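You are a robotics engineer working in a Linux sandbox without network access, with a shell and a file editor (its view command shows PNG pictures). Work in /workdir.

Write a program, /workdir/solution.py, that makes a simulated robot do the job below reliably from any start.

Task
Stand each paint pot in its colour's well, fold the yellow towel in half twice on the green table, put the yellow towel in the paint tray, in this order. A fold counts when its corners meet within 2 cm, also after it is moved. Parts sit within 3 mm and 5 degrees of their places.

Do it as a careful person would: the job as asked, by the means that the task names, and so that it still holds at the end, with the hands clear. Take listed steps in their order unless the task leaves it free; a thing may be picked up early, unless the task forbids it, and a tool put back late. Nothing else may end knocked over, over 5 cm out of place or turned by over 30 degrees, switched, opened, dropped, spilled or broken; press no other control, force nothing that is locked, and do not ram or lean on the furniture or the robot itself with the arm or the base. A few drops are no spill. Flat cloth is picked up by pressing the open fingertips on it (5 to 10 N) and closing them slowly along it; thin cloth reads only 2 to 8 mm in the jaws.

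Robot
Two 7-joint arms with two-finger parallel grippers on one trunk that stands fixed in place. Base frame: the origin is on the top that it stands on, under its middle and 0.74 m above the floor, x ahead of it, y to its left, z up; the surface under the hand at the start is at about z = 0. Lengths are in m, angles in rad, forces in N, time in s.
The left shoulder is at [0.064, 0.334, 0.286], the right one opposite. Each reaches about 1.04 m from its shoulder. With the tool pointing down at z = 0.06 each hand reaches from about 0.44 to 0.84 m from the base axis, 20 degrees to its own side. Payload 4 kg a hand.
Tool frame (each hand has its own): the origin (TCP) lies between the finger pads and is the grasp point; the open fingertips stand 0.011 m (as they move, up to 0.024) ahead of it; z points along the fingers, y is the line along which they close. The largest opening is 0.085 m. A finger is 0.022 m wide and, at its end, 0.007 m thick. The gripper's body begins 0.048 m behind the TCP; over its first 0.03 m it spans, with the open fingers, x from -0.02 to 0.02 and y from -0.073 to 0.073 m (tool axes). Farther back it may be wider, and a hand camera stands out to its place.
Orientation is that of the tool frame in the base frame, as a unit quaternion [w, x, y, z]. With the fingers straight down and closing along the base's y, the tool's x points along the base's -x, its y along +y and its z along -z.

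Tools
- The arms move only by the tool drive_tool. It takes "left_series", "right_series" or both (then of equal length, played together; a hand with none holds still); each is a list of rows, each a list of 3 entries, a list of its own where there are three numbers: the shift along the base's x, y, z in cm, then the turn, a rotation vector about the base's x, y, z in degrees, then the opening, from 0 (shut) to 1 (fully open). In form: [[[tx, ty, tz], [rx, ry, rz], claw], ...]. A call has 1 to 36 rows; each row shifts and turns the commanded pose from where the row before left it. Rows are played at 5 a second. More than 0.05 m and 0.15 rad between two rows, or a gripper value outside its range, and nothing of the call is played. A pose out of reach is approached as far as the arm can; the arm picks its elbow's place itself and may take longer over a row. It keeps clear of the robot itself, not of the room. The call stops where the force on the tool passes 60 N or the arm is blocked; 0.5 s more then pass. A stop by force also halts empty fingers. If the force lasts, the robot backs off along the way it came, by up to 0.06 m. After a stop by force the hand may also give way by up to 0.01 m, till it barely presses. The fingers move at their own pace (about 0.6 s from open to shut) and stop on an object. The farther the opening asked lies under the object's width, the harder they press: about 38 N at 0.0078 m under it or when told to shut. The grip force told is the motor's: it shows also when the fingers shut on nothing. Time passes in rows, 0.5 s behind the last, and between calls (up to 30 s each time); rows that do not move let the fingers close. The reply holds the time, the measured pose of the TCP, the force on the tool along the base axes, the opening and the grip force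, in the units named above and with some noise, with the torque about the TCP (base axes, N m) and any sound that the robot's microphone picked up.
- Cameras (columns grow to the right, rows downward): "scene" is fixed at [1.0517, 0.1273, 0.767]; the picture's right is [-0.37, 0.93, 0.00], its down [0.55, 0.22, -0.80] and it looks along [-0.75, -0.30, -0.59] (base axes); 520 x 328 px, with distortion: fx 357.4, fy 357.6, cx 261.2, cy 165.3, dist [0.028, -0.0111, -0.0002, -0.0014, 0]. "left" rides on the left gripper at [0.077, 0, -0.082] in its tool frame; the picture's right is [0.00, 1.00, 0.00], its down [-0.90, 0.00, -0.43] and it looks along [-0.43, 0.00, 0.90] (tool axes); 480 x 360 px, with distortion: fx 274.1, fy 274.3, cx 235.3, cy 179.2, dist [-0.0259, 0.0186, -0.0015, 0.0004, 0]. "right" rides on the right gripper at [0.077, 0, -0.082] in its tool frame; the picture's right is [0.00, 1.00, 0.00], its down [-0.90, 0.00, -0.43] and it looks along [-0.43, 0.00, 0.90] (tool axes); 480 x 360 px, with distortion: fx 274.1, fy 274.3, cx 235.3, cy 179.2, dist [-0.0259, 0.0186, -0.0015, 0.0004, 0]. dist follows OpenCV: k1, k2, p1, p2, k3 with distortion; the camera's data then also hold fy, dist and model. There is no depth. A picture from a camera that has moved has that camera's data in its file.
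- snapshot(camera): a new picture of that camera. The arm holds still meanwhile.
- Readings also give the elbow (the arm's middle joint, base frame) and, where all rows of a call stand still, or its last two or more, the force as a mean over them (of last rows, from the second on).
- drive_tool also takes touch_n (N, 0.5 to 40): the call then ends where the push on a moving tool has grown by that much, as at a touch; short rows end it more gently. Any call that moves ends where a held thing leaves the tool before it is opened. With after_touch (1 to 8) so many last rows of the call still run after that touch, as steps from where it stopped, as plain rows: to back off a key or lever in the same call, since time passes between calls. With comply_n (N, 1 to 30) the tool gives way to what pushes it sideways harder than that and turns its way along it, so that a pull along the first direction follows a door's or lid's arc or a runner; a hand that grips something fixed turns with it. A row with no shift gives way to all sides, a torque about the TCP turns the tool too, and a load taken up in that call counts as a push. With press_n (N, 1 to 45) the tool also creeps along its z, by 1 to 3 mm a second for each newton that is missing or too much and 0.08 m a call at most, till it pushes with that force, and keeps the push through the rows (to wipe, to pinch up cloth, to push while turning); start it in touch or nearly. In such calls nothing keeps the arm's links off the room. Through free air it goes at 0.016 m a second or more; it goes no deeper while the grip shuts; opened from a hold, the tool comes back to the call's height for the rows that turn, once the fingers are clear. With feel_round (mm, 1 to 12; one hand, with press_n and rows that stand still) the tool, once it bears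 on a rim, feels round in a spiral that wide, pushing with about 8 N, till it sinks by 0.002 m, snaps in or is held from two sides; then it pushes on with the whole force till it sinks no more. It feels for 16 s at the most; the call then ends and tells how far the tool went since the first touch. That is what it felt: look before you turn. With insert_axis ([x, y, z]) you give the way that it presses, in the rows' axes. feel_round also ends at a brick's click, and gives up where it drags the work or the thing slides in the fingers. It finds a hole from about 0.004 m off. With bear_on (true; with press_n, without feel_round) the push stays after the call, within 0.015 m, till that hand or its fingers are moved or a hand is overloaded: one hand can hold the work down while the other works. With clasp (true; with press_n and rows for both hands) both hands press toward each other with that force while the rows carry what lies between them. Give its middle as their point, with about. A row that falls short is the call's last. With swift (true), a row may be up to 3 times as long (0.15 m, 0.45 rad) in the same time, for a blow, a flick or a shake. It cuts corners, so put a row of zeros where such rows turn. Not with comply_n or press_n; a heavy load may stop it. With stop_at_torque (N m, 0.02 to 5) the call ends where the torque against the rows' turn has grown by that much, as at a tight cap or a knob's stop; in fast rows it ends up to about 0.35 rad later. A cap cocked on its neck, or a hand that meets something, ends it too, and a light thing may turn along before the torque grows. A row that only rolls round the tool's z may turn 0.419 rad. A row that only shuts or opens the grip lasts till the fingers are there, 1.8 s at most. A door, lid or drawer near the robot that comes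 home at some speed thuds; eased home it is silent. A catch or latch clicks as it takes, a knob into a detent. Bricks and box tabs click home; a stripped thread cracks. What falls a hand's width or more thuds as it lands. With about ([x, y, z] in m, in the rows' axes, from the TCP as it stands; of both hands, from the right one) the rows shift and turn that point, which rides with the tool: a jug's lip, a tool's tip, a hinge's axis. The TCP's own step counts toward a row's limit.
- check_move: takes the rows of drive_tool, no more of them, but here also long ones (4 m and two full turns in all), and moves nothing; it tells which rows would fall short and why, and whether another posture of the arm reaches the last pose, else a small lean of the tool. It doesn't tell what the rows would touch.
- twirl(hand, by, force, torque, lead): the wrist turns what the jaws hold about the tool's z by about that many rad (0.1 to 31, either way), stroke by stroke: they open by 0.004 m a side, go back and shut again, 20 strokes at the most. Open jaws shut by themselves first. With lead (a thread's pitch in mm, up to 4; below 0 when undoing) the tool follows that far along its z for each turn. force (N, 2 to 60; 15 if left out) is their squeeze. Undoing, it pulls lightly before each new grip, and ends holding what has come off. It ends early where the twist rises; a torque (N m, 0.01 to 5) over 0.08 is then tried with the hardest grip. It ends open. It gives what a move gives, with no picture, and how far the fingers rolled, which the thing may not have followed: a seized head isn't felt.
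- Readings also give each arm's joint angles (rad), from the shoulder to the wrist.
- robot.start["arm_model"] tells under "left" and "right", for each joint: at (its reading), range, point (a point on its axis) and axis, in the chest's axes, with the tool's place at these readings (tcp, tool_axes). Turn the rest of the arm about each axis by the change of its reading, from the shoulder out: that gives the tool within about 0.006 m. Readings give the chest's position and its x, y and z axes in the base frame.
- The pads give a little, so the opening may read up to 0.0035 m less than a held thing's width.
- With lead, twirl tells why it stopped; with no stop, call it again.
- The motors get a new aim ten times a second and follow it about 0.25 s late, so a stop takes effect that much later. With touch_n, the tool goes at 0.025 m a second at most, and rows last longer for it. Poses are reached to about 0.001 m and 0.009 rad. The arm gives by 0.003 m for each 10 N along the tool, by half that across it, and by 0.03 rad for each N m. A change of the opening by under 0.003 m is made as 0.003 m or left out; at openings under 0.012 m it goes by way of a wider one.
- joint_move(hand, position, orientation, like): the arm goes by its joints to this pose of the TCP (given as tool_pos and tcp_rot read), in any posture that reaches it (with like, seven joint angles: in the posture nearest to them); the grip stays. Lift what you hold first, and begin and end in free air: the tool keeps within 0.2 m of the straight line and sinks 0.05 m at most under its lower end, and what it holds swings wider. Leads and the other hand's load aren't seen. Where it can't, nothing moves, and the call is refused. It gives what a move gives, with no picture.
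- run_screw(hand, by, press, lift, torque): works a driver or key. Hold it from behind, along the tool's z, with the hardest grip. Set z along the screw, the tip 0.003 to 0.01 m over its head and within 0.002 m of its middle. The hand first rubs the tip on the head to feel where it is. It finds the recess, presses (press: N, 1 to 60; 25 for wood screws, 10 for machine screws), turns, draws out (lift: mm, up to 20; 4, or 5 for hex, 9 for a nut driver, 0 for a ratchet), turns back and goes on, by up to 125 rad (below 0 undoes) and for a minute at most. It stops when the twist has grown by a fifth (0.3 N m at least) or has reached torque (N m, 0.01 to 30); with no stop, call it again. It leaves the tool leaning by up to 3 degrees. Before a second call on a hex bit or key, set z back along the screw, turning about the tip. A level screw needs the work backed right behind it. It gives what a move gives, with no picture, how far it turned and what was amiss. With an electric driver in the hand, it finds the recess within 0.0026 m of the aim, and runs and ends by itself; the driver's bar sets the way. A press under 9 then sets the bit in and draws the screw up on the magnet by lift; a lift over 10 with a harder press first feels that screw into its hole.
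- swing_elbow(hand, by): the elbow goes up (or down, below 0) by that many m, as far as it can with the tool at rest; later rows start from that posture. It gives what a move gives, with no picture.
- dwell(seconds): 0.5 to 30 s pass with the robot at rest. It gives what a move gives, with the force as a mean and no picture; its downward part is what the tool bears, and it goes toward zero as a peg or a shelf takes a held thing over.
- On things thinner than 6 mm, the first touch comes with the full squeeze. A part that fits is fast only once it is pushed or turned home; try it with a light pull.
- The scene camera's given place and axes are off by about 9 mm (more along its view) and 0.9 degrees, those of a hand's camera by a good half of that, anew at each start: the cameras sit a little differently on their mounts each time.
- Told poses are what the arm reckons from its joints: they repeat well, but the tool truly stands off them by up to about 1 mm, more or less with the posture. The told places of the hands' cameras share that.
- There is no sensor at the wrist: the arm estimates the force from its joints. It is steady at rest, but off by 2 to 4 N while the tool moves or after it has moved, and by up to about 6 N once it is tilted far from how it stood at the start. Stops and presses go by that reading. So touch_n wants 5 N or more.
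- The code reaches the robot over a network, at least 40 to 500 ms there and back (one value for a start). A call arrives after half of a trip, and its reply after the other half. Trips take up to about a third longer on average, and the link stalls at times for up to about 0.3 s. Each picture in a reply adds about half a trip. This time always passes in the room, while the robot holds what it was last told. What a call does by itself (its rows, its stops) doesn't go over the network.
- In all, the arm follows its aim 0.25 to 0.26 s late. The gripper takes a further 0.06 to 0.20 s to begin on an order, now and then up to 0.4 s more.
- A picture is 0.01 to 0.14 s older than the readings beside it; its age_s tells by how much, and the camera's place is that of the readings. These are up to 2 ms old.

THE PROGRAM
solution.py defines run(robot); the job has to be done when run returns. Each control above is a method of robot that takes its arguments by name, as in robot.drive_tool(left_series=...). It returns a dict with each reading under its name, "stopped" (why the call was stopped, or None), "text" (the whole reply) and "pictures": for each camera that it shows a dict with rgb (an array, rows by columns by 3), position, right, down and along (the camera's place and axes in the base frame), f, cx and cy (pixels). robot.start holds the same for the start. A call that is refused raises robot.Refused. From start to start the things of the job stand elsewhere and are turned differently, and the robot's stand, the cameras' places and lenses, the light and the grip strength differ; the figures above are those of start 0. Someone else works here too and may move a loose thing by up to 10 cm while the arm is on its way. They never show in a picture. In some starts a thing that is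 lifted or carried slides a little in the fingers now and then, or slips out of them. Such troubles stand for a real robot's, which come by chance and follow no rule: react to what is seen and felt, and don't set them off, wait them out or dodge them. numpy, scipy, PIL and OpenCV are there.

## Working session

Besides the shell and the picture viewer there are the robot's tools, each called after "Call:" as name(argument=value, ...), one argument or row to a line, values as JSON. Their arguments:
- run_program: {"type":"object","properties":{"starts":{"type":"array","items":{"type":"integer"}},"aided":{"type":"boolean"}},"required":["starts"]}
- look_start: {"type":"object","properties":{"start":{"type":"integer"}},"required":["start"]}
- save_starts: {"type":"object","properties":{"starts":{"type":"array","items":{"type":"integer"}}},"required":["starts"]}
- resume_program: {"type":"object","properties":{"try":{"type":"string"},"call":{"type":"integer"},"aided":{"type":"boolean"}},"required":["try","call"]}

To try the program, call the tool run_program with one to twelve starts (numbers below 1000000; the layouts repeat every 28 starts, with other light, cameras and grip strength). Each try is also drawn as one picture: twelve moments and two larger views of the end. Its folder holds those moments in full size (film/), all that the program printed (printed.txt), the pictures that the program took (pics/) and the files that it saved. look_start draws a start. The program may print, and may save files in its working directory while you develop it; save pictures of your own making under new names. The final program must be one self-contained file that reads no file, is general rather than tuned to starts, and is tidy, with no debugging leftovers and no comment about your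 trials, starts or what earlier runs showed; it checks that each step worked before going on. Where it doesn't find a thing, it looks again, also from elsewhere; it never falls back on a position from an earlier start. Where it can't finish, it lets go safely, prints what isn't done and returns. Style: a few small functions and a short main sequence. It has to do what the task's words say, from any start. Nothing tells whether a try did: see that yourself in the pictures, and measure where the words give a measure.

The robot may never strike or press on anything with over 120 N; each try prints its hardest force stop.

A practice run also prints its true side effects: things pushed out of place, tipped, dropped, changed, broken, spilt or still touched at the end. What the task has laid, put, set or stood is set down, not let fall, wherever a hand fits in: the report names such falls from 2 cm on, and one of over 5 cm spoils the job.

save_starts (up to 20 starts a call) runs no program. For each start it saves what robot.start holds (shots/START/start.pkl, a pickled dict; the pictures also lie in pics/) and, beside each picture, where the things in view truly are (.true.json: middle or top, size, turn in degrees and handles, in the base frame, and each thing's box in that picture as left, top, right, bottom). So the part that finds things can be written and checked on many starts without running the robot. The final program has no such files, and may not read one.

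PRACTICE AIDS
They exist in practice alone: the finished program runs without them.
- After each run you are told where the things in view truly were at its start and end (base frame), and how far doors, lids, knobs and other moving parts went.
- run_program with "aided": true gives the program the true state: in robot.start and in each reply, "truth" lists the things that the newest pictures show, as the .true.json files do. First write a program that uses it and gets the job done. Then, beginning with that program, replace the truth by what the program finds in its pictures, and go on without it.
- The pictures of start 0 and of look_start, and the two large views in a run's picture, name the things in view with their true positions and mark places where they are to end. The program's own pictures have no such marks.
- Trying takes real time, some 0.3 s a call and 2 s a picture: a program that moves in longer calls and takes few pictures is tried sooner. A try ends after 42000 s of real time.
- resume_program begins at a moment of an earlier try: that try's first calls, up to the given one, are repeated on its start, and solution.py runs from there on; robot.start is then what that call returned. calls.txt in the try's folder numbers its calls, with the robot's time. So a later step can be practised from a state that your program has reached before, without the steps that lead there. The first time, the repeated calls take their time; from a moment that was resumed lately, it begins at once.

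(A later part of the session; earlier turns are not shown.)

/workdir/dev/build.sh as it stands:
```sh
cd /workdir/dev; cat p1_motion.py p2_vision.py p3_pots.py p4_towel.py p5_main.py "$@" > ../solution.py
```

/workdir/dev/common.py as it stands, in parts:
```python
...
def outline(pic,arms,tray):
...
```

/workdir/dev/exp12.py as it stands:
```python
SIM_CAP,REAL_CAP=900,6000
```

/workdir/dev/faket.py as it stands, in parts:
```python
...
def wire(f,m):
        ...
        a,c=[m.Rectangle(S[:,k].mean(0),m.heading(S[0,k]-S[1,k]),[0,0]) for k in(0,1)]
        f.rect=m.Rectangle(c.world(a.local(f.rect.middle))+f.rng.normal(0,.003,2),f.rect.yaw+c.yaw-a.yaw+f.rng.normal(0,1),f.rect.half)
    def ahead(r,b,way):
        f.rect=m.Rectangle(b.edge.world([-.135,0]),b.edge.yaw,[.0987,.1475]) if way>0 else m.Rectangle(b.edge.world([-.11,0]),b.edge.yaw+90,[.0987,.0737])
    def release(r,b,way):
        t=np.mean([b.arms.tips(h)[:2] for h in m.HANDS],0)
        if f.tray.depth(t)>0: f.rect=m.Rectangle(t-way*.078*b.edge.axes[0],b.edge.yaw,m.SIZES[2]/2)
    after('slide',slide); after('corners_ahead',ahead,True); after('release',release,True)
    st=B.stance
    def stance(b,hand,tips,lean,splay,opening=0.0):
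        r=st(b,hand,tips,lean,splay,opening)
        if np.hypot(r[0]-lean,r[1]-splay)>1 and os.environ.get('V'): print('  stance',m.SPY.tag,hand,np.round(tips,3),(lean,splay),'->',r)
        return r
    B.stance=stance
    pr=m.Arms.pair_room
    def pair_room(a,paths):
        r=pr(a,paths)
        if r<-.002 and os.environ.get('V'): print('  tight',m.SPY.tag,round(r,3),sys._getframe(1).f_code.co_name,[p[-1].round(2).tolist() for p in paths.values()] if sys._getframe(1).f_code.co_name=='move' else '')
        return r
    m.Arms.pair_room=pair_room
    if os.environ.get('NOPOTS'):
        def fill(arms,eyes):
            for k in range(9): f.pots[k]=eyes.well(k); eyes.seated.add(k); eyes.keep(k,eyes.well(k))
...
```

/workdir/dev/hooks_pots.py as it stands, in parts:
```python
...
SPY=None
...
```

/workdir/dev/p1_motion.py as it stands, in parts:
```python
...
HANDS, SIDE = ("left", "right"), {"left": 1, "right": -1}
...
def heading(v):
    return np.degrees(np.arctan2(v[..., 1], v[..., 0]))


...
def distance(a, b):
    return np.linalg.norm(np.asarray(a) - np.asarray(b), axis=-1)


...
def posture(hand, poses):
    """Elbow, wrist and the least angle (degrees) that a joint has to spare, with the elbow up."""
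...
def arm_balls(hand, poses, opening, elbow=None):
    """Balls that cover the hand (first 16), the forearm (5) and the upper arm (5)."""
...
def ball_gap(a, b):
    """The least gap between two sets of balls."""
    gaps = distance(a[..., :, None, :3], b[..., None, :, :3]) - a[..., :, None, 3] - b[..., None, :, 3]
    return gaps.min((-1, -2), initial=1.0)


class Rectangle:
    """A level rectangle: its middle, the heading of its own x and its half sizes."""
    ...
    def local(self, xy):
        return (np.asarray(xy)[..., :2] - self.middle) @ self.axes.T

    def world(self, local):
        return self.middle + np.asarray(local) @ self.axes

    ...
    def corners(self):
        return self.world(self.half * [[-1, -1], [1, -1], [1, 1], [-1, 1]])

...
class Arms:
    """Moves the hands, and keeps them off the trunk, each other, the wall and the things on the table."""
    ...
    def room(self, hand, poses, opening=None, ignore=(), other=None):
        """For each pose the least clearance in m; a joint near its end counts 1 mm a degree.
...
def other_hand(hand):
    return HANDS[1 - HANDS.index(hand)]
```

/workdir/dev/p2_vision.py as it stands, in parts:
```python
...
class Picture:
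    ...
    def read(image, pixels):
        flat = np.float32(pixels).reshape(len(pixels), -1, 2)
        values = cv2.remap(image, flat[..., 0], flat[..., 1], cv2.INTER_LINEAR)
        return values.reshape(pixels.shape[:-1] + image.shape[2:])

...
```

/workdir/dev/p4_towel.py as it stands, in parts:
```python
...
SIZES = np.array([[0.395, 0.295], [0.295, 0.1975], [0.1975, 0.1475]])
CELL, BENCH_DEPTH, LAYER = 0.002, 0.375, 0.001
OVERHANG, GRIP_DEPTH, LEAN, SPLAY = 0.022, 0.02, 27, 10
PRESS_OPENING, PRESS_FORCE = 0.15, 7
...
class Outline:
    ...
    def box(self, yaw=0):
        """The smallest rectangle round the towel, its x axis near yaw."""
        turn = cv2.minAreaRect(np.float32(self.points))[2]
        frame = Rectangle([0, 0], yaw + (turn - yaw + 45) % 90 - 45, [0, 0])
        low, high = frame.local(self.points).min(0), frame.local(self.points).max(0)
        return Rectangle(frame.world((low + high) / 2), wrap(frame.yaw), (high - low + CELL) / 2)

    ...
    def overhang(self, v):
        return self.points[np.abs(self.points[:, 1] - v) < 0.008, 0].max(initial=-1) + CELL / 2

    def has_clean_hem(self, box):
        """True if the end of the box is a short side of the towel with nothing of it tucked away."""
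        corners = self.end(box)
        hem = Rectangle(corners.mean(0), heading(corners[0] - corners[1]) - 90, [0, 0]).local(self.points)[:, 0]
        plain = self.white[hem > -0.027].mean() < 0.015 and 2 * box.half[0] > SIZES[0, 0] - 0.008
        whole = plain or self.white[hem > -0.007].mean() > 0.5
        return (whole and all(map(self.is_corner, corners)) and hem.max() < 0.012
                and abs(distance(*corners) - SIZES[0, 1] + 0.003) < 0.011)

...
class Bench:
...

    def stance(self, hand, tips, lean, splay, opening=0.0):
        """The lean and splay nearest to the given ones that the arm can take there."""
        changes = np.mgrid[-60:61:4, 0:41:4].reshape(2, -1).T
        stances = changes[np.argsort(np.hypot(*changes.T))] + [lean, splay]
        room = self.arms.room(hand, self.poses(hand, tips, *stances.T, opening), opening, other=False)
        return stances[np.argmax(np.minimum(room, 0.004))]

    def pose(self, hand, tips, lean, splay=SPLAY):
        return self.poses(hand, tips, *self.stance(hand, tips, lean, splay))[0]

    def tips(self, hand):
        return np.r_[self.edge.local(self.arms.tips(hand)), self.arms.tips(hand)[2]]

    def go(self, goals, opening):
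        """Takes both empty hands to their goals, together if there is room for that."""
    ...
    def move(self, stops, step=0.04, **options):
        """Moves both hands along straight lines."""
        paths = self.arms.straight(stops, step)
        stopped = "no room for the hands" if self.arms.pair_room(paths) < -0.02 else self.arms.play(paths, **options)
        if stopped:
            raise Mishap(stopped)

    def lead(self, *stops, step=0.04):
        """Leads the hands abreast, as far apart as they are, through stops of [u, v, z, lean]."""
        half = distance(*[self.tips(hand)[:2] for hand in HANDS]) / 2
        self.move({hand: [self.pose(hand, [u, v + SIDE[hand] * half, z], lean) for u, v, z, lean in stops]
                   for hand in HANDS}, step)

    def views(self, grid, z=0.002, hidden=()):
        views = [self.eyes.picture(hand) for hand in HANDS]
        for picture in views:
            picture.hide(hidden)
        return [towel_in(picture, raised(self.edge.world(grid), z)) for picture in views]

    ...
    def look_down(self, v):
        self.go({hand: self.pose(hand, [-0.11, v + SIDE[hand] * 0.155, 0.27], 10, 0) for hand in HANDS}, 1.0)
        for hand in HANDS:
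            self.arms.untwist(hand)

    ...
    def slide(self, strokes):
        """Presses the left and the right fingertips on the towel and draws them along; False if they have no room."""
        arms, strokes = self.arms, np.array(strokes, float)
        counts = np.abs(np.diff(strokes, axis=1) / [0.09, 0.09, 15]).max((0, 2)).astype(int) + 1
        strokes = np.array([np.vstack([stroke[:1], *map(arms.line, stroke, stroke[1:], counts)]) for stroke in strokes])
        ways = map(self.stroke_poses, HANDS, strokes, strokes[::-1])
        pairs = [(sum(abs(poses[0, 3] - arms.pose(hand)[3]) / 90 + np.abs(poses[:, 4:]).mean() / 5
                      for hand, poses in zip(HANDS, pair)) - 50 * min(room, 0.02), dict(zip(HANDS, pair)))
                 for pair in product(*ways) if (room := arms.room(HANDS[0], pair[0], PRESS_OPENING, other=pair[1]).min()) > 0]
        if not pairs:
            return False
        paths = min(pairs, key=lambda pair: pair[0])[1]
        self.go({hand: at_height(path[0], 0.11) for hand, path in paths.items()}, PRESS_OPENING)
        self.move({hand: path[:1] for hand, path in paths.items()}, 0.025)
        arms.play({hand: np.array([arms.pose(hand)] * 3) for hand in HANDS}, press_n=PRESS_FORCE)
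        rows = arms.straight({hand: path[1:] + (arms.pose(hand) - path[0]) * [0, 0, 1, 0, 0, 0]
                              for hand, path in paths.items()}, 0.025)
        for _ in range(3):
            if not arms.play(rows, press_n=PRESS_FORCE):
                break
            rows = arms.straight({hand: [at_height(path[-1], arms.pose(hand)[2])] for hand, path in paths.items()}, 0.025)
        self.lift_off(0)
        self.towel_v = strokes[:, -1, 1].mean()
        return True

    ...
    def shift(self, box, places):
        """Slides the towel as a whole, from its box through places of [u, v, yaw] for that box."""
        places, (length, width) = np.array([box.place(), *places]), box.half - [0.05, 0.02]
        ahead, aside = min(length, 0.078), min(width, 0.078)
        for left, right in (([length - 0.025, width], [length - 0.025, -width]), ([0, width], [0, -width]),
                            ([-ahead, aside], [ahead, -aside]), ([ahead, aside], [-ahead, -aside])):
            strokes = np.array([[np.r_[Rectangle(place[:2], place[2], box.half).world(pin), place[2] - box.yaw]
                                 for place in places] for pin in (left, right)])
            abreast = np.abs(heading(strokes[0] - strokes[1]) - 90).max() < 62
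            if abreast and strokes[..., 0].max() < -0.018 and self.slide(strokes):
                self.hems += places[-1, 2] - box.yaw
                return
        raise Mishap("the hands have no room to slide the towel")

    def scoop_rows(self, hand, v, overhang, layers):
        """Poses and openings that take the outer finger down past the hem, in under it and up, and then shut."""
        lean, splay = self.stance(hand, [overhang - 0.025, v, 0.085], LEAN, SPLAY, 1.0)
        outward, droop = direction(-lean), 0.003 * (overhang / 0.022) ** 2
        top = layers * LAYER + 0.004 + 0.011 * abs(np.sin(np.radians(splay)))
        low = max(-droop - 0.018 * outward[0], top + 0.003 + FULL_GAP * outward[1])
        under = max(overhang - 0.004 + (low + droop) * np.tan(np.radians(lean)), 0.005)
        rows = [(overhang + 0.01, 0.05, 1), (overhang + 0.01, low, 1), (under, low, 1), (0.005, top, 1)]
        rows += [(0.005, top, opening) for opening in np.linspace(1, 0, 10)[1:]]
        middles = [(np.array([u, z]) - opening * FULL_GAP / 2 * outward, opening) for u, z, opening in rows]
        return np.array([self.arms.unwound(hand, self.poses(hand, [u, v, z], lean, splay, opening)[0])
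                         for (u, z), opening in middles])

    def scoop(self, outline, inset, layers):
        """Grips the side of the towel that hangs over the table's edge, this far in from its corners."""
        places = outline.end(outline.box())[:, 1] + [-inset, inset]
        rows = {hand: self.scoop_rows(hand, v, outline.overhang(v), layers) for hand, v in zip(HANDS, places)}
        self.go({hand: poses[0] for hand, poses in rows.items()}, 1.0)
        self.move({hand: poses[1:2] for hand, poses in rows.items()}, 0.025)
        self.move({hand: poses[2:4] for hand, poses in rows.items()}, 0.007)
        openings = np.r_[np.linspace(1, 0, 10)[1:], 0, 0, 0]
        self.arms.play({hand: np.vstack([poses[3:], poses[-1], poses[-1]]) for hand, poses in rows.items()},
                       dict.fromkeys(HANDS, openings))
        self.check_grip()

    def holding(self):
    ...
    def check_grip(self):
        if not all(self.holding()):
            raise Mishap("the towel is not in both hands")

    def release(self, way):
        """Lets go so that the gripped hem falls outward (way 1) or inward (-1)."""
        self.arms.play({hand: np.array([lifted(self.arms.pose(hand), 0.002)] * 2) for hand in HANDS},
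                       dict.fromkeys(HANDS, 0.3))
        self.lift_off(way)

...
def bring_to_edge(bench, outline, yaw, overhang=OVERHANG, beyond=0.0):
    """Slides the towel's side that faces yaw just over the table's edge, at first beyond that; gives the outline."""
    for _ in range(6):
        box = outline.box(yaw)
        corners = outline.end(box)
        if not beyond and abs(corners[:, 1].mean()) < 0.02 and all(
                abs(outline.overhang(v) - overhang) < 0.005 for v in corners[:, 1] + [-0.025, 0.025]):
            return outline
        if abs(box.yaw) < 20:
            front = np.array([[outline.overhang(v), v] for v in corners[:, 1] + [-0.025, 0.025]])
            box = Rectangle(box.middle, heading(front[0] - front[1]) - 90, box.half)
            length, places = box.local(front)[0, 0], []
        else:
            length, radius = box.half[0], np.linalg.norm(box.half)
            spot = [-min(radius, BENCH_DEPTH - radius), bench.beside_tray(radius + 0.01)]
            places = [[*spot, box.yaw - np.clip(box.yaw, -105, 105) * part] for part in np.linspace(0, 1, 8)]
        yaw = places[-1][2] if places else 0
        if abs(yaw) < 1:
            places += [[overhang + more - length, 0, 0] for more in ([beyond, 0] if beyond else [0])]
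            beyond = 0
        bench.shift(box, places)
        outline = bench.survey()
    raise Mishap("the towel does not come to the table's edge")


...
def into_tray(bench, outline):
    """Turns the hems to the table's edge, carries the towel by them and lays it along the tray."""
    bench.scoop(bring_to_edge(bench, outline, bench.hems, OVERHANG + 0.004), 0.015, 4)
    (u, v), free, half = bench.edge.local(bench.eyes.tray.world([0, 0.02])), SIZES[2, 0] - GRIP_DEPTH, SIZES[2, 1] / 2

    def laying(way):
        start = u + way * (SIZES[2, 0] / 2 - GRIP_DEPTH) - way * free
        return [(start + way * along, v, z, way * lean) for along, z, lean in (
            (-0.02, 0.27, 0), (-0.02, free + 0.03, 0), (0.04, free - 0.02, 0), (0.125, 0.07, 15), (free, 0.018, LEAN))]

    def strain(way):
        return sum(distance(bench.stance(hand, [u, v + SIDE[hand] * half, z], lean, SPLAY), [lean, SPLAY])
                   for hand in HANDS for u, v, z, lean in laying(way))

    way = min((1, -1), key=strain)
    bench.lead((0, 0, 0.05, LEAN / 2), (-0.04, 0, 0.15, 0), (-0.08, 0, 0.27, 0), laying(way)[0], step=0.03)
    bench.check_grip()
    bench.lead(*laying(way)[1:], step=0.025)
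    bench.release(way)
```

```bash
cd /workdir; python3 - <<'E'
p='dev/p4_towel.py'; s=open(p).read()
s=s.replace('''        pairs = [(sum(abs(poses[0, 3] - arms.pose(hand)[3]) / 90 + np.abs(poses[:, 4:]).mean() / 5
                      for hand, poses in zip(HANDS, pair)) - 50 * min(room, 0.02), dict(zip(HANDS, pair)))
                 for pair in product(*ways) if (room := arms.room(HANDS[0], pair[0], PRESS_OPENING, other=pair[1]).min()) > 0]
        if not pairs:
            return False
        paths = min(pairs, key=lambda pair: pair[0])[1]
''','''        pairs = [(arms.room(HANDS[0], left, PRESS_OPENING, other=right).min(), dict(zip(HANDS, (left, right))))
                 for left, right in product(*ways)]
        if all(room < -0.006 for room, _ in pairs):
            return False
        _, paths = min(pairs, key=lambda pair: -300 * min(pair[0], 0.01) + sum(
            abs(path[0, 3] - arms.pose(hand)[3]) / 90 for hand, path in pair[1].items()))
''')
s=s.replace('''        for left, right in (([length - 0.025, width], [length - 0.025, -width]), ([0, width], [0, -width]),
                            ([-ahead, aside], [ahead, -aside]), ([ahead, aside], [-ahead, -aside])):
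            strokes = np.array([[np.r_[Rectangle(place[:2], place[2], box.half).world(pin), place[2] - box.yaw]
                                 for place in places] for pin in (left, right)])
''','''        for pins in ([[length - 0.025, width], [length - 0.025, -width]], [[0, width], [0, -width]],
                     [[-ahead, aside], [ahead, -aside]], [[ahead, aside], [-ahead, -aside]]):
            strokes = np.array([[np.r_[Rectangle(place[:2], place[2], box.half).world(pin), place[2] - box.yaw]
                                 for place in places] for pin in pins])
            strokes = strokes[np.argsort(-strokes[:, 0, 1])]
''')
s=s.replace("np.clip(box.yaw, -105, 105)","np.clip(box.yaw, -103, 103)")
open(p,'w').write(s)
E
(python3 dev/t_feas2.py 1 11 8 > /tmp/a.txt 2>&1 &  python3 dev/t_feas2.py 6 12 > /tmp/b.txt 2>&1; wait); cat /tmp/a.txt /tmp/b.txt | grep -v "\[1\] ok"
sh dev/build.sh devlog.py hooks_pots.py hooks_towel.py exp12.py; (V=1 NOPOTS=1 timeout 500 python3 dev/faket.py 1 11 6 > /tmp/a.txt 2>&1) & (V=1 NOPOTS=1 timeout 500 python3 dev/faket.py 8 12 > /tmp/b.txt 2>&1); wait; cat /tmp/a.txt /tmp/b.txt | grep -v "slide refused" | cut -c1-170 | uniq | head -120
```

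```text
  stance scoop left [0.035 0.117 0.375] (0, 10) -> [-4 10]
  stance ahead right [-0.164 -0.084  0.011] (-27, 10) -> [ 1 10]
  tight ahead -0.014 move [[0.32, -0.13, 0.03, 265.47, -8.9, 27.36], [0.33, -0.3, 0.03, 89.87, -10.0, 1.02]]
  stance scoop left [0.    0.059 0.085] (27, 10) -> [23 10]
  stance scoop left [-0.264  0.42   0.158] (0, 10) -> [ 4 10]
  stance scoop right [-0.127  0.272  0.018] (27, 10) -> [23 10]
  stance scoop left [-0.232  0.42   0.07 ] (-15, 10) -> [ 9 10]
  stance scoop left [-0.284  0.42   0.018] (-27, 10) -> [21 10]
  stance scoop right [-0.232  0.272  0.07 ] (-15, 10) -> [-19  10]
  stance scoop right [-0.284  0.272  0.018] (-27, 10) -> [-23  10]
  stance scoop left [-0.264  0.406  0.158] (0, 10) -> [ 4 10]
t=201 spread 247
1 clock 201 pics 48 cpu 33 slides 5 mishaps 0 off [0.1, 0.1, 0.1, 0.2, 0.2, 0.3, 0.3, 0.4, 0.4]
  stance ahead right [-0.164 -0.085  0.011] (-27, 10) -> [ 1 14]
  tight ahead -0.009 move [[0.32, -0.08, 0.03, 265.61, -8.9, 27.36], [0.33, -0.26, 0.03, 89.93, -14.0, 1.03]]
  stance scoop left [-0.324  0.42   0.27 ] (0, 10) -> [ 4 10]
  stance scoop left [-0.324  0.42   0.208] (0, 10) -> [12 10]
  stance scoop left [-0.264  0.42   0.158] (0, 10) -> [ 8 10]
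  stance scoop right [-0.324  0.272  0.27 ] (0, 10) -> [ 0 14]
  stance scoop right [-0.127  0.272  0.018] (27, 10) -> [23 10]
  stance scoop left [-0.232  0.42   0.07 ] (-15, 10) -> [13 10]
  stance scoop left [-0.284  0.42   0.018] (-27, 10) -> [25 10]
  stance scoop right [-0.232  0.272  0.07 ] (-15, 10) -> [-19  10]
  stance scoop right [-0.284  0.272  0.018] (-27, 10) -> [-23  10]
  stance scoop left [-0.324  0.405  0.27 ] (0, 10) -> [ 4 10]
  stance scoop right [-0.324  0.287  0.27 ] (0, 10) -> [ 0 14]
  stance scoop left [-0.324  0.405  0.208] (0, 10) -> [ 4 10]
  stance scoop left [-0.264  0.405  0.158] (0, 10) -> [ 4 10]
  stance scoop right [-0.324  0.287  0.208] (0, 10) -> [ 0 14]
t=199 spread 247
11 clock 199 pics 48 cpu 30 slides 5 mishaps 0 off [0.4, 0.3, 0.2, 0.2, 0.2, 0.3, 0.4, 0.5, 0.7]
  stance  right [-0.11 -0.16  0.27] (10, 0) -> [14  0]
  stance pull_apart right [-0.11 -0.22  0.27] (10, 0) -> [10  4]
  stance draw_over_edge right [-0.11 -0.22  0.27] (10, 0) -> [10  4]
  stance bring_to_edge right [-0.11  -0.155  0.27 ] (10, 0) -> [14  0]
  stance scoop left [-0.004  0.114  0.085] (27, 10) -> [19 10]
  stance scoop left [0.    0.118 0.385] (0, 10) -> [-8 10]
  stance scoop left [0.035 0.118 0.375] (0, 10) -> [-12  10]
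  stance scoop left [0.035 0.118 0.315] (0, 10) -> [-4 10]
  stance scoop right [-0.03  -0.118  0.262] (0, 10) -> [ 0 14]
  stance scoop right [-0.12  -0.118  0.26 ] (0, 10) -> [-12  10]
  stance scoop right [-0.29  -0.118  0.19 ] (10, 10) -> [ 6 10]
  stance scoop right [-0.27  -0.118  0.145] (10, 10) -> [ 6 10]
  stance scoop right [-0.19  -0.118  0.13 ] (10, 10) -> [14 10]
  tight scoop -0.014 move [[0.48, 0.1, 0.11, 226.75, -9.85, -10.15], [0.31, -0.08, 0.11, 43.24, -9.85, 10.15]]
  stance ahead right [-0.11  -0.159  0.27 ] (10, 0) -> [14  0]
  tight ahead -0.02 go 
  stance bring_to_edge right [-0.11  -0.155  0.27 ] (10, 0) -> [14  0]
  stance scoop left [-0.002  0.087  0.085] (27, 10) -> [19 10]
  stance scoop left [0.01  0.084 0.04 ] (27, 10) -> [19 10]
  stance scoop right [-0.095 -0.084  0.08 ] (0, 10) -> [ 4 10]
  stance ahead right [-0.11  -0.156  0.27 ] (10, 0) -> [14  0]
  stance bring_to_edge right [-0.11  -0.155  0.27 ] (10, 0) -> [14  0]
  stance scoop left [0.    0.061 0.085] (27, 10) -> [19 10]
  stance scoop left [-0.127  0.42   0.018] (27, 10) -> [11 10]
  stance scoop right [-0.324  0.272  0.27 ] (0, 10) -> [ 0 22]
  stance scoop right [-0.324  0.272  0.208] (0, 10) -> [ 0 18]
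  stance scoop right [-0.264  0.272  0.158] (0, 10) -> [-8 18]
  stance scoop right [-0.179  0.272  0.07 ] (15, 10) -> [23 18]
  stance scoop right [-0.127  0.272  0.018] (27, 10) -> [-21  14]
  stance scoop left [-0.087  0.42   0.27 ] (0, 10) -> [-12  10]
  stance scoop left [-0.087  0.42   0.208] (0, 10) -> [-8 10]
  stance scoop right [-0.087  0.272  0.27 ] (0, 10) -> [20 30]
  stance scoop right [-0.087  0.272  0.208] (0, 10) -> [20 26]
  stance scoop right [-0.147  0.272  0.158] (0, 10) -> [-16  26]
  stance scoop right [-0.232  0.272  0.07 ] (-15, 10) -> [-15  14]
  stance scoop right [-0.284  0.272  0.018] (-27, 10) -> [-15  14]
  stance scoop right [-0.04  -0.059  0.15 ] (0, 10) -> [ 4 10]
  stance scoop right [-0.08  -0.059  0.27 ] (0, 10) -> [ 8 14]
  stance scoop right [-0.324  0.287  0.27 ] (0, 10) -> [ 0 26]
  tight scoop -0.074 move [[0.54, 0.44, 0.29, 225.0, -10.0, 0.0], [0.44, 0.35, 0.29, 405.0, -26.0, 0.0]]
  stance scoop right [-0.11  -0.154  0.27 ] (10, 0) -> [14  0]
  stance scoop left [0.002 0.062 0.085] (27, 10) -> [19 10]
  stance scoop left [-0.127  0.42   0.018] (27, 10) -> [11 10]
  stance scoop right [-0.324  0.272  0.27 ] (0, 10) -> [ 0 22]
  stance scoop right [-0.324  0.272  0.208] (0, 10) -> [ 0 18]
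  stance scoop right [-0.264  0.272  0.158] (0, 10) -> [-8 18]
  stance scoop right [-0.179  0.272  0.07 ] (15, 10) -> [23 18]
  stance scoop right [-0.127  0.272  0.018] (27, 10) -> [-21  14]
  stance scoop left [-0.087  0.42   0.27 ] (0, 10) -> [-12  10]
  stance scoop left [-0.087  0.42   0.208] (0, 10) -> [-8 10]
  stance scoop right [-0.087  0.272  0.27 ] (0, 10) -> [20 30]
  stance scoop right [-0.087  0.272  0.208] (0, 10) -> [20 26]
  stance scoop right [-0.147  0.272  0.158] (0, 10) -> [-16  26]
  stance scoop right [-0.232  0.272  0.07 ] (-15, 10) -> [-15  14]
  stance scoop right [-0.284  0.272  0.018] (-27, 10) -> [-15  14]
  stance scoop right [-0.04 -0.06  0.15] (0, 10) -> [ 4 10]
  stance scoop right [-0.08 -0.06  0.27] (0, 10) -> [ 8 14]
  stance scoop right [-0.324  0.286  0.27 ] (0, 10) -> [ 0 26]
  tight scoop -0.073 move [[0.54, 0.44, 0.29, 225.0, -10.0, 0.0], [0.44, 0.35, 0.29, 405.0, -26.0, 0.0]]
  stance scoop right [-0.11  -0.154  0.27 ] (10, 0) -> [14  0]
  stance scoop left [0.002 0.062 0.085] (27, 10) -> [19 10]
  stance scoop left [-0.127  0.42   0.018] (27, 10) -> [11 10]
  stance scoop right [-0.324  0.272  0.27 ] (0, 10) -> [ 0 22]
  stance scoop right [-0.324  0.272  0.208] (0, 10) -> [ 0 18]
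  stance scoop right [-0.264  0.272  0.158] (0, 10) -> [-8 18]
  stance scoop right [-0.179  0.272  0.07 ] (15, 10) -> [23 18]
  stance scoop right [-0.127  0.272  0.018] (27, 10) -> [-21  14]
  stance scoop left [-0.087  0.42   0.27 ] (0, 10) -> [-12  10]
  stance scoop left [-0.087  0.42   0.208] (0, 10) -> [-8 10]
  stance scoop right [-0.087  0.272  0.27 ] (0, 10) -> [20 30]
  stance scoop right [-0.087  0.272  0.208] (0, 10) -> [20 26]
  stance scoop right [-0.147  0.272  0.158] (0, 10) -> [-16  26]
  stance scoop right [-0.232  0.272  0.07 ] (-15, 10) -> [-15  14]
  stance scoop right [-0.284  0.272  0.018] (-27, 10) -> [-15  14]
  stance scoop right [-0.04 -0.06  0.15] (0, 10) -> [ 4 10]
  stance scoop right [-0.08 -0.06  0.27] (0, 10) -> [ 8 14]
  stance scoop right [-0.324  0.286  0.27 ] (0, 10) -> [ 0 26]
  tight scoop -0.073 move [[0.54, 0.44, 0.29, 225.0, -10.0, 0.0], [0.44, 0.35, 0.29, 405.0, -26.0, 0.0]]
  stance scoop right [-0.11  -0.154  0.27 ] (10, 0) -> [14  0]
  stance scoop left [0.002 0.062 0.085] (27, 10) -> [19 10]
  stance scoop left [-0.127  0.42   0.018] (27, 10) -> [11 10]
  stance scoop right [-0.324  0.272  0.27 ] (0, 10) -> [ 0 22]
  stance scoop right [-0.324  0.272  0.208] (0, 10) -> [ 0 18]
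  stance scoop right [-0.264  0.272  0.158] (0, 10) -> [-8 18]
  stance scoop right [-0.179  0.272  0.07 ] (15, 10) -> [23 18]
  stance scoop right [-0.127  0.272  0.018] (27, 10) -> [-21  14]
  stance scoop left [-0.087  0.42   0.27 ] (0, 10) -> [-12  10]
  stance scoop left [-0.087  0.42   0.208] (0, 10) -> [-8 10]
  stance scoop right [-0.087  0.272  0.27 ] (0, 10) -> [20 30]
```

```bash
cd /workdir; python3 - <<'E'
p='dev/p4_towel.py'; s=open(p).read()
a=s.index("    def stance(self"); b=s.index("    def tips(self, hand):")
s=s[:a]+'''    def stances(self, tips, lean, splay=SPLAY, opening=0.0):
        """For the left and right fingertips' places, the nearest lean and splay that the arms have room for."""
        changes, choices = np.mgrid[-60:61:5, -15:41:5].reshape(2, -1).T, []
        for hand, place in zip(HANDS, tips):
            poses = self.poses(hand, place, *(changes + [lean, splay]).T, opening)
            lack = np.maximum(0.004 - self.arms.room(hand, poses, opening, other=False), 0)
            costs = np.sum(changes ** 2, 1) + 1e6 * lack
            best = np.argsort(costs)[:90]
            choices.append((costs[best], arm_balls(hand, poses[best], opening), changes[best] + [lean, splay]))
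        costs, balls, stances = zip(*choices)
        costs = costs[0][:, None] + costs[1] + 2e5 * np.maximum(0.012 - ball_gap(balls[0][:, None], balls[1]), 0)
        return np.array([stance[k] for stance, k in zip(stances, np.unravel_index(np.argmin(costs), costs.shape))])

    def pair(self, tips, lean, splay=SPLAY, opening=0.0):
        return {hand: self.poses(hand, place, *stance, opening)[0]
                for hand, place, stance in zip(HANDS, tips, self.stances(tips, lean, splay, opening))}

'''+s[b:]
a=s.index("    def lead(self"); b=s.index("    def views(self")
s=s[:a]+'''    def abreast(self, u, v, z):
        """Places for the fingertips either side of this one, as far apart as they are."""
        half = distance(*[self.tips(hand)[:2] for hand in HANDS]) / 2
        return [[u, v + SIDE[hand] * half, z] for hand in HANDS]

    def lead(self, *stops, step=0.04):
        """Leads the hands abreast through stops of [u, v, z, lean]."""
        pairs = [self.pair(self.abreast(*stop[:3]), stop[3]) for stop in stops]
        self.move({hand: [pair[hand] for pair in pairs] for hand in HANDS}, step)

'''+s[b:]
s=s.replace("self.go({hand: self.pose(hand, [-0.11, v + SIDE[hand] * 0.155, 0.27], 10, 0) for hand in HANDS}, 1.0)","self.go(self.pair([[-0.11, v + SIDE[hand] * 0.155, 0.28] for hand in HANDS], 10, 0, 1.0), 1.0)")
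s=s.replace("def scoop_rows(self, hand, v, overhang, layers):","def scoop_rows(self, hand, v, overhang, layers, lean, splay):").replace("        lean, splay = self.stance(hand, [overhang - 0.025, v, 0.085], LEAN, SPLAY, 1.0)\n","")
s=s.replace("""        rows = {hand: self.scoop_rows(hand, v, outline.overhang(v), layers) for hand, v in zip(HANDS, places)}
""","""        stances = self.stances([[OVERHANG - 0.025, v, 0.06] for v in places], LEAN, SPLAY, 1.0)
        rows = {hand: self.scoop_rows(hand, v, outline.overhang(v), layers, *stance)
                for hand, v, stance in zip(HANDS, places, stances)}
""")
a=s.index("        half = distance(*[self.tips(hand)[:2] for hand in HANDS]) / 2\n        hem ="); b=s.index("        self.check_grip()\n        self.release(way)")
s=s[:a]+'''        hem = Rectangle(corners.mean(0), heading(corners[0] - corners[1]) - 90, [0, 0])
        tips = [[*hem.world(place[:2]), place[2]] for place in self.abreast(-way * GRIP_DEPTH, 0, 0.009 + layers * LAYER)]
        self.move({hand: [pose] for hand, pose in self.pair(tips, way * LEAN).items()}, 0.015)
'''+s[b:]
s=s.replace('''        return sum(distance(bench.stance(hand, [u, v + SIDE[hand] * half, z], lean, SPLAY), [lean, SPLAY])
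                   for hand in HANDS for u, v, z, lean in laying(way))
''','''        return sum(distance(bench.stances(bench.abreast(*stop[:3]), stop[3]), [stop[3], SPLAY]).sum() for stop in laying(way))
''')
s=s.replace("    (u, v), free, half = bench.edge.local(bench.eyes.tray.world([0, 0.02])), SIZES[2, 0] - GRIP_DEPTH, SIZES[2, 1] / 2","    (u, v), free = bench.edge.local(bench.eyes.tray.world([0, 0.02])), SIZES[2, 0] - GRIP_DEPTH")
s=s.replace("(-0.02, 0.27, 0), (-0.02, free + 0.03, 0)","(-0.02, 0.25, 0), (-0.02, free + 0.03, 0)")
s=s.replace("(-0.08, 0, 0.27, 0), laying(way)[0], step=0.03)","*np.linspace((-0.08, 0, 0.25, 0), laying(way)[0], 5), step=0.03)")
open(p,'w').write(s)
p='dev/faket.py'; s=open(p).read()
a=s.index("    st=B.stance"); b=s.index("    pr=m.Arms.pair_room")
s=s[:a]+'''    st=B.stances
    def stances(b,tips,lean,splay=10,opening=0.0):
        r=st(b,tips,lean,splay,opening)
        if np.abs(r-[lean,splay]).max()>6 and os.environ.get('V') and sys._getframe(1).f_code.co_name!='<genexpr>': print('  stance',m.SPY.tag,np.round(np.mean(tips,0),3),(lean,splay),'->',r.tolist())
        return r
    B.stances=stances
'''+s[b:]
open(p,'w').write(s)
E
sh dev/build.sh devlog.py hooks_pots.py hooks_towel.py exp12.py; (V=1 NOPOTS=1 timeout 500 python3 dev/faket.py 1 11 6 > /tmp/a.txt 2>&1) & (V=1 NOPOTS=1 timeout 500 python3 dev/faket.py 8 12 > /tmp/b.txt 2>&1); wait; cat /tmp/a.txt /tmp/b.txt | grep -v "slide refused" | sed 's/np.float64//g' | cut -c1-170 | awk '!s[$0]++' | head -120
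```

```text
  stance ahead [-0.165  0.     0.011] (-27, 10) -> [[-27, 10], [-2, 25]]
  tight ahead -0.014 move [[0.32, -0.13, 0.03, 265.47, -8.9, 27.36], [0.33, -0.31, 0.03, 90.98, -24.98, -2.21]]
t=201 spread 247
1 clock 201 pics 47 cpu 42 slides 5 mishaps 0 off [0.1, 0.1, 0.1, 0.2, 0.2, 0.3, 0.3, 0.4, 0.4]
  stance ahead [-0.165 -0.001  0.011] (-27, 10) -> [[-27, 10], [3, 10]]
  tight ahead -0.009 move [[0.32, -0.08, 0.03, 265.61, -8.9, 27.36], [0.33, -0.25, 0.03, 89.65, -9.99, 3.05]]
t=199 spread 247
11 clock 199 pics 47 cpu 43 slides 5 mishaps 0 off [0.4, 0.3, 0.2, 0.2, 0.2, 0.3, 0.4, 0.5, 0.7]
  stance scoop [0.035 0.    0.375] (0, 10) -> [[-10, 5], [0, 10]]
  stance scoop [-0.12  0.    0.26] (0, 10) -> [[0, 10], [-10, 15]]
  tight scoop -0.01 move [[0.48, 0.1, 0.11, 226.75, -9.85, -10.15], [0.31, -0.08, 0.11, 43.24, -9.85, 10.15]]
  tight ahead -0.02 go 
  stance scoop [0.01 0.   0.04] (27, 10) -> [[17, 10], [27, 10]]
  stance scoop [-0.08  0.    0.25] ((0.0), 10) -> [[0.0, 10.0], [10.0, 10.0]]
  stance scoop [-0.141  0.087  0.25 ] ((0.0), 10) -> [[0.0, 10.0], [-10.0, 20.0]]
  stance scoop [-0.202  0.173  0.25 ] ((0.0), 10) -> [[0.0, 10.0], [-10.0, 15.0]]
  stance scoop [-0.263  0.26   0.25 ] ((0.0), 10) -> [[0.0, 10.0], [-5.0, 20.0]]
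  stance scoop [-0.324  0.346  0.25 ] ((0.0), 10) -> [[0.0, 10.0], [0.0, 25.0]]
  tight scoop -0.039 move [[0.54, 0.44, 0.27, 225.0, -10.0, 0.0], [0.44, 0.35, 0.27, 405.0, -25.0, 0.0]]
  tight scoop -0.008 go 
  tight scoop -0.037 move [[0.54, 0.44, 0.27, 225.0, -10.0, 0.0], [0.44, 0.35, 0.27, 405.0, -25.0, 0.0]]
  tight scoop -0.009 go 
Not done: the towel; the towel is not folded twice and laid in the tray.
t=325 spread 246
6 clock 325 pics 83 cpu 65 slides 6 mishaps 6 off [0.3, 0.3, 0.3, 0.3, 0.3, 0.3, 0.4, 0.4, 0.4]
  tight draw_over_edge -0.006 go 
  stance ahead [-0.164  0.     0.011] (-27, 10) -> [[-22, 0], [-22, 0]]
  tight ahead -0.013 move [[0.32, 0.09, 0.03, 269.99, 0.0, 22.0], [0.32, -0.09, 0.03, 89.99, 0.0, -22.0]]
  stance scoop [-0.324  0.53   0.25 ] ((0.0), 10) -> [[0.0, 10.0], [10.0, 35.0]]
  stance scoop [-0.324  0.53   0.208] (0, 10) -> [[0, 10], [10, 30]]
  stance scoop [-0.264  0.53   0.158] (0, 10) -> [[0, 10], [5, 25]]
  stance scoop [-0.179  0.53   0.07 ] (15, 10) -> [[15, 10], [15, 30]]
  stance scoop [-0.127  0.53   0.018] (27, 10) -> [[27, 10], [7, 30]]
t=216 spread 247
8 clock 216 pics 47 cpu 56 slides 5 mishaps 0 off [0.3, 0.3, 0.3, 0.3, 0.2, 0.2, 0.2, 0.2, 0.2]
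  stance  [-0.11  -0.019  0.28 ] (10, 0) -> [[10, 0], [20, 5]]
  stance pull_apart [-0.11  -0.065  0.28 ] (10, 0) -> [[10, 0], [20, 0]]
  stance draw_over_edge [-0.11  -0.065  0.28 ] (10, 0) -> [[10, 0], [20, 0]]
  tight bring_to_edge -0.021 go 
  stance bring_to_edge [-0.11  0.    0.28] (10, 0) -> [[10, 0], [20, 5]]
  stance scoop [-0.03   0.     0.262] (0, 10) -> [[0, 10], [10, 10]]
  stance scoop [0.    0.    0.385] (0, 10) -> [[-5, 10], [10, 10]]
  tight scoop -0.012 move [[0.48, 0.17, 0.11, 226.86, -9.85, -10.15], [0.31, -0.01, 0.11, 403.35, -9.85, 10.15]]
  tight ahead -0.014 move [[0.53, 0.11, 0.03, 229.68, -8.9, -27.36], [0.36, -0.06, 0.03, 40.53, -8.9, 27.36]]
  stance ahead [-0.11   0.001  0.28 ] (10, 0) -> [[10, 0], [20, 5]]
  stance ahead [-0.11  -0.001  0.28 ] (10, 0) -> [[10, 0], [20, 5]]
  stance scoop [-0.04  0.    0.15] (0, 10) -> [[0, 10], [10, 10]]
  stance scoop [-0.08  0.    0.25] ((0.0), 10) -> [[0.0, 10.0], [-10.0, 20.0]]
  stance scoop [-0.141  0.087  0.25 ] ((0.0), 10) -> [[0.0, 10.0], [-10.0, 10.0]]
  stance scoop [-0.263  0.26   0.25 ] ((0.0), 10) -> [[0.0, 10.0], [0.0, 20.0]]
  stance scoop [-0.324  0.346  0.25 ] ((0.0), 10) -> [[0.0, 10.0], [0.0, 35.0]]
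  tight scoop -0.037 move [[0.54, 0.51, 0.27, 225.1, -10.0, 0.0], [0.44, 0.42, 0.27, 405.1, -35.0, 0.0]]
  stance scoop [-0.11  -0.003  0.28 ] (10, 0) -> [[10, 0], [20, 5]]
  stance scoop [-0.141  0.087  0.25 ] ((0.0), 10) -> [[0.0, 10.0], [-10.0, 15.0]]
  tight scoop -0.039 move [[0.54, 0.51, 0.27, 225.1, -10.0, 0.0], [0.44, 0.42, 0.27, 405.1, -35.0, 0.0]]
t=308 spread 246
12 clock 308 pics 81 cpu 68 slides 5 mishaps 6 off [0.2, 0.2, 0.2, 0.3, 0.4, 0.4, 0.5, 0.6, 0.6]
```

```bash
cd /workdir; python3 - <<'E'
p='dev/faket.py'; s=open(p).read()
s=s.replace("""        return r
    m.Arms.pair_room""","""        if r<-.005 and os.environ.get('V') and sys._getframe(1).f_code.co_name=='move':
            for h,P in paths.items():
                o=paths[m.other_hand(h)]; R=a.room(h,P,other=o); k=int(R.argmin()); B_=m.arm_balls(h,P[k],a.opening[h])
                print('      ',h,k,len(P),P[k].round(2).tolist(),'min %.3f'%R[k],'alone %.3f'%a.room(h,P[k],other=False)[0],'joint %.0f'%m.posture(h,P[k])[2],'trunk %.3f'%m.ball_gap(B_[:21],m.TRUNK),'things %.3f'%m.ball_gap(B_[:16],np.vstack(list(a.things.values()))))
        return r
    m.Arms.pair_room""")
open(p,'w').write(s)
E
(V=1 NOPOTS=1 timeout 500 python3 dev/faket.py 1 6 > /tmp/a.txt 2>&1) & (V=1 NOPOTS=1 timeout 500 python3 dev/faket.py 8 12 > /tmp/b.txt 2>&1); wait; cat /tmp/a.txt /tmp/b.txt | grep -v "slide refused\|stance" | sed 's/np.float64//g' | cut -c1-170 | awk '!s[$0]++' | head -70
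```

```text
  tight ahead -0.014 move [[0.32, -0.13, 0.03, 265.47, -8.9, 27.36], [0.33, -0.31, 0.03, 90.98, -24.98, -2.21]]
       left 4 8 [0.35, -0.13, 0.06, 267.19, -9.31, 17.1] min -0.014 alone -0.014 joint -14 trunk 0.204 things 0.051
       right 7 8 [0.33, -0.31, 0.03, 90.98, -24.98, -2.21] min 0.005 alone 0.005 joint 5 trunk 0.143 things 0.256
t=201 spread 247
1 clock 201 pics 47 cpu 42 slides 5 mishaps 0 off [0.1, 0.1, 0.1, 0.2, 0.2, 0.3, 0.3, 0.4, 0.4]
  tight scoop -0.01 move [[0.48, 0.1, 0.11, 226.75, -9.85, -10.15], [0.31, -0.08, 0.11, 43.24, -9.85, 10.15]]
       left 0 99 [0.59, -0.01, 0.34, 224.14, -9.96, 4.96] min 0.011 alone 0.011 joint 11 trunk 0.304 things 0.283
       right 56 99 [0.26, -0.03, 0.15, 386.06, -9.66, 14.99] min -0.010 alone -0.010 joint -10 trunk 0.160 things 0.310
  tight ahead -0.02 go 
  tight scoop -0.039 move [[0.54, 0.44, 0.27, 225.0, -10.0, 0.0], [0.44, 0.35, 0.27, 405.0, -25.0, 0.0]]
       left 35 70 [0.48, 0.08, 0.27, 225.0, -10.0, 0.0] min -0.039 alone 0.035 joint 35 trunk 0.304 things 0.219
       right 35 70 [0.38, -0.01, 0.27, 241.15, -15.17, -1.1] min -0.039 alone 0.021 joint 21 trunk 0.284 things 0.283
  tight scoop -0.008 go 
  tight scoop -0.037 move [[0.54, 0.44, 0.27, 225.0, -10.0, 0.0], [0.44, 0.35, 0.27, 405.0, -25.0, 0.0]]
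       left 35 70 [0.48, 0.08, 0.27, 225.0, -10.0, 0.0] min -0.037 alone 0.035 joint 35 trunk 0.304 things 0.219
       right 35 70 [0.38, -0.01, 0.27, 241.15, -15.17, -1.1] min -0.037 alone 0.022 joint 22 trunk 0.284 things 0.283
  tight scoop -0.009 go 
       right 35 70 [0.38, -0.01, 0.27, 241.15, -15.17, -1.1] min -0.037 alone 0.022 joint 22 trunk 0.284 things 0.284
Not done: the towel; the towel is not folded twice and laid in the tray.
t=325 spread 246
6 clock 325 pics 83 cpu 64 slides 6 mishaps 6 off [0.3, 0.3, 0.3, 0.3, 0.3, 0.3, 0.4, 0.4, 0.4]
  tight draw_over_edge -0.006 go 
  tight ahead -0.013 move [[0.32, 0.09, 0.03, 269.99, 0.0, 22.0], [0.32, -0.09, 0.03, 89.99, 0.0, -22.0]]
       left 4 8 [0.35, 0.09, 0.06, 270.0, -3.75, 13.75] min -0.013 alone -0.013 joint -13 trunk 0.191 things 0.196
       right 4 8 [0.35, -0.09, 0.06, 89.99, -3.75, -13.75] min -0.013 alone -0.013 joint -13 trunk 0.191 things 0.433
t=216 spread 247
8 clock 216 pics 47 cpu 53 slides 5 mishaps 0 off [0.3, 0.3, 0.3, 0.3, 0.2, 0.2, 0.2, 0.2, 0.2]
  tight bring_to_edge -0.021 go 
  tight scoop -0.012 move [[0.48, 0.17, 0.11, 226.86, -9.85, -10.15], [0.31, -0.01, 0.11, 403.35, -9.85, 10.15]]
       left 0 56 [0.59, 0.06, 0.34, 225.11, -10.0, -0.0] min 0.008 alone 0.008 joint 8 trunk 0.304 things 0.283
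       right 52 56 [0.24, 0.06, 0.16, 402.17, -12.97, 12.03] min -0.012 alone -0.012 joint -12 trunk 0.139 things 0.314
  tight ahead -0.014 move [[0.53, 0.11, 0.03, 229.68, -8.9, -27.36], [0.36, -0.06, 0.03, 40.53, -8.9, 27.36]]
       left 45 46 [0.53, 0.11, 0.03, 229.68, -8.9, -27.36] min 0.022 alone 0.022 joint 22 trunk 0.304 things 0.025
       right 1 46 [0.31, -0.01, 0.11, 387.58, -9.81, 10.9] min -0.014 alone -0.014 joint -14 trunk 0.162 things 0.296
  tight scoop -0.037 move [[0.54, 0.51, 0.27, 225.1, -10.0, 0.0], [0.44, 0.42, 0.27, 405.1, -35.0, 0.0]]
       left 31 70 [0.48, 0.08, 0.23, 225.1, -10.0, 0.0] min -0.037 alone 0.042 joint 42 trunk 0.304 things 0.208
       right 31 70 [0.39, -0.01, 0.23, 241.26, -15.17, -1.1] min -0.037 alone 0.028 joint 28 trunk 0.287 things 0.268
  tight scoop -0.039 move [[0.54, 0.51, 0.27, 225.1, -10.0, 0.0], [0.44, 0.42, 0.27, 405.1, -35.0, 0.0]]
       left 31 70 [0.48, 0.08, 0.23, 225.1, -10.0, 0.0] min -0.039 alone 0.042 joint 42 trunk 0.304 things 0.209
       right 31 70 [0.39, -0.01, 0.23, 241.26, -15.17, -1.1] min -0.039 alone 0.028 joint 28 trunk 0.287 things 0.268
t=308 spread 246
12 clock 308 pics 81 cpu 66 slides 5 mishaps 6 off [0.2, 0.2, 0.2, 0.3, 0.4, 0.4, 0.5, 0.6, 0.6]
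```

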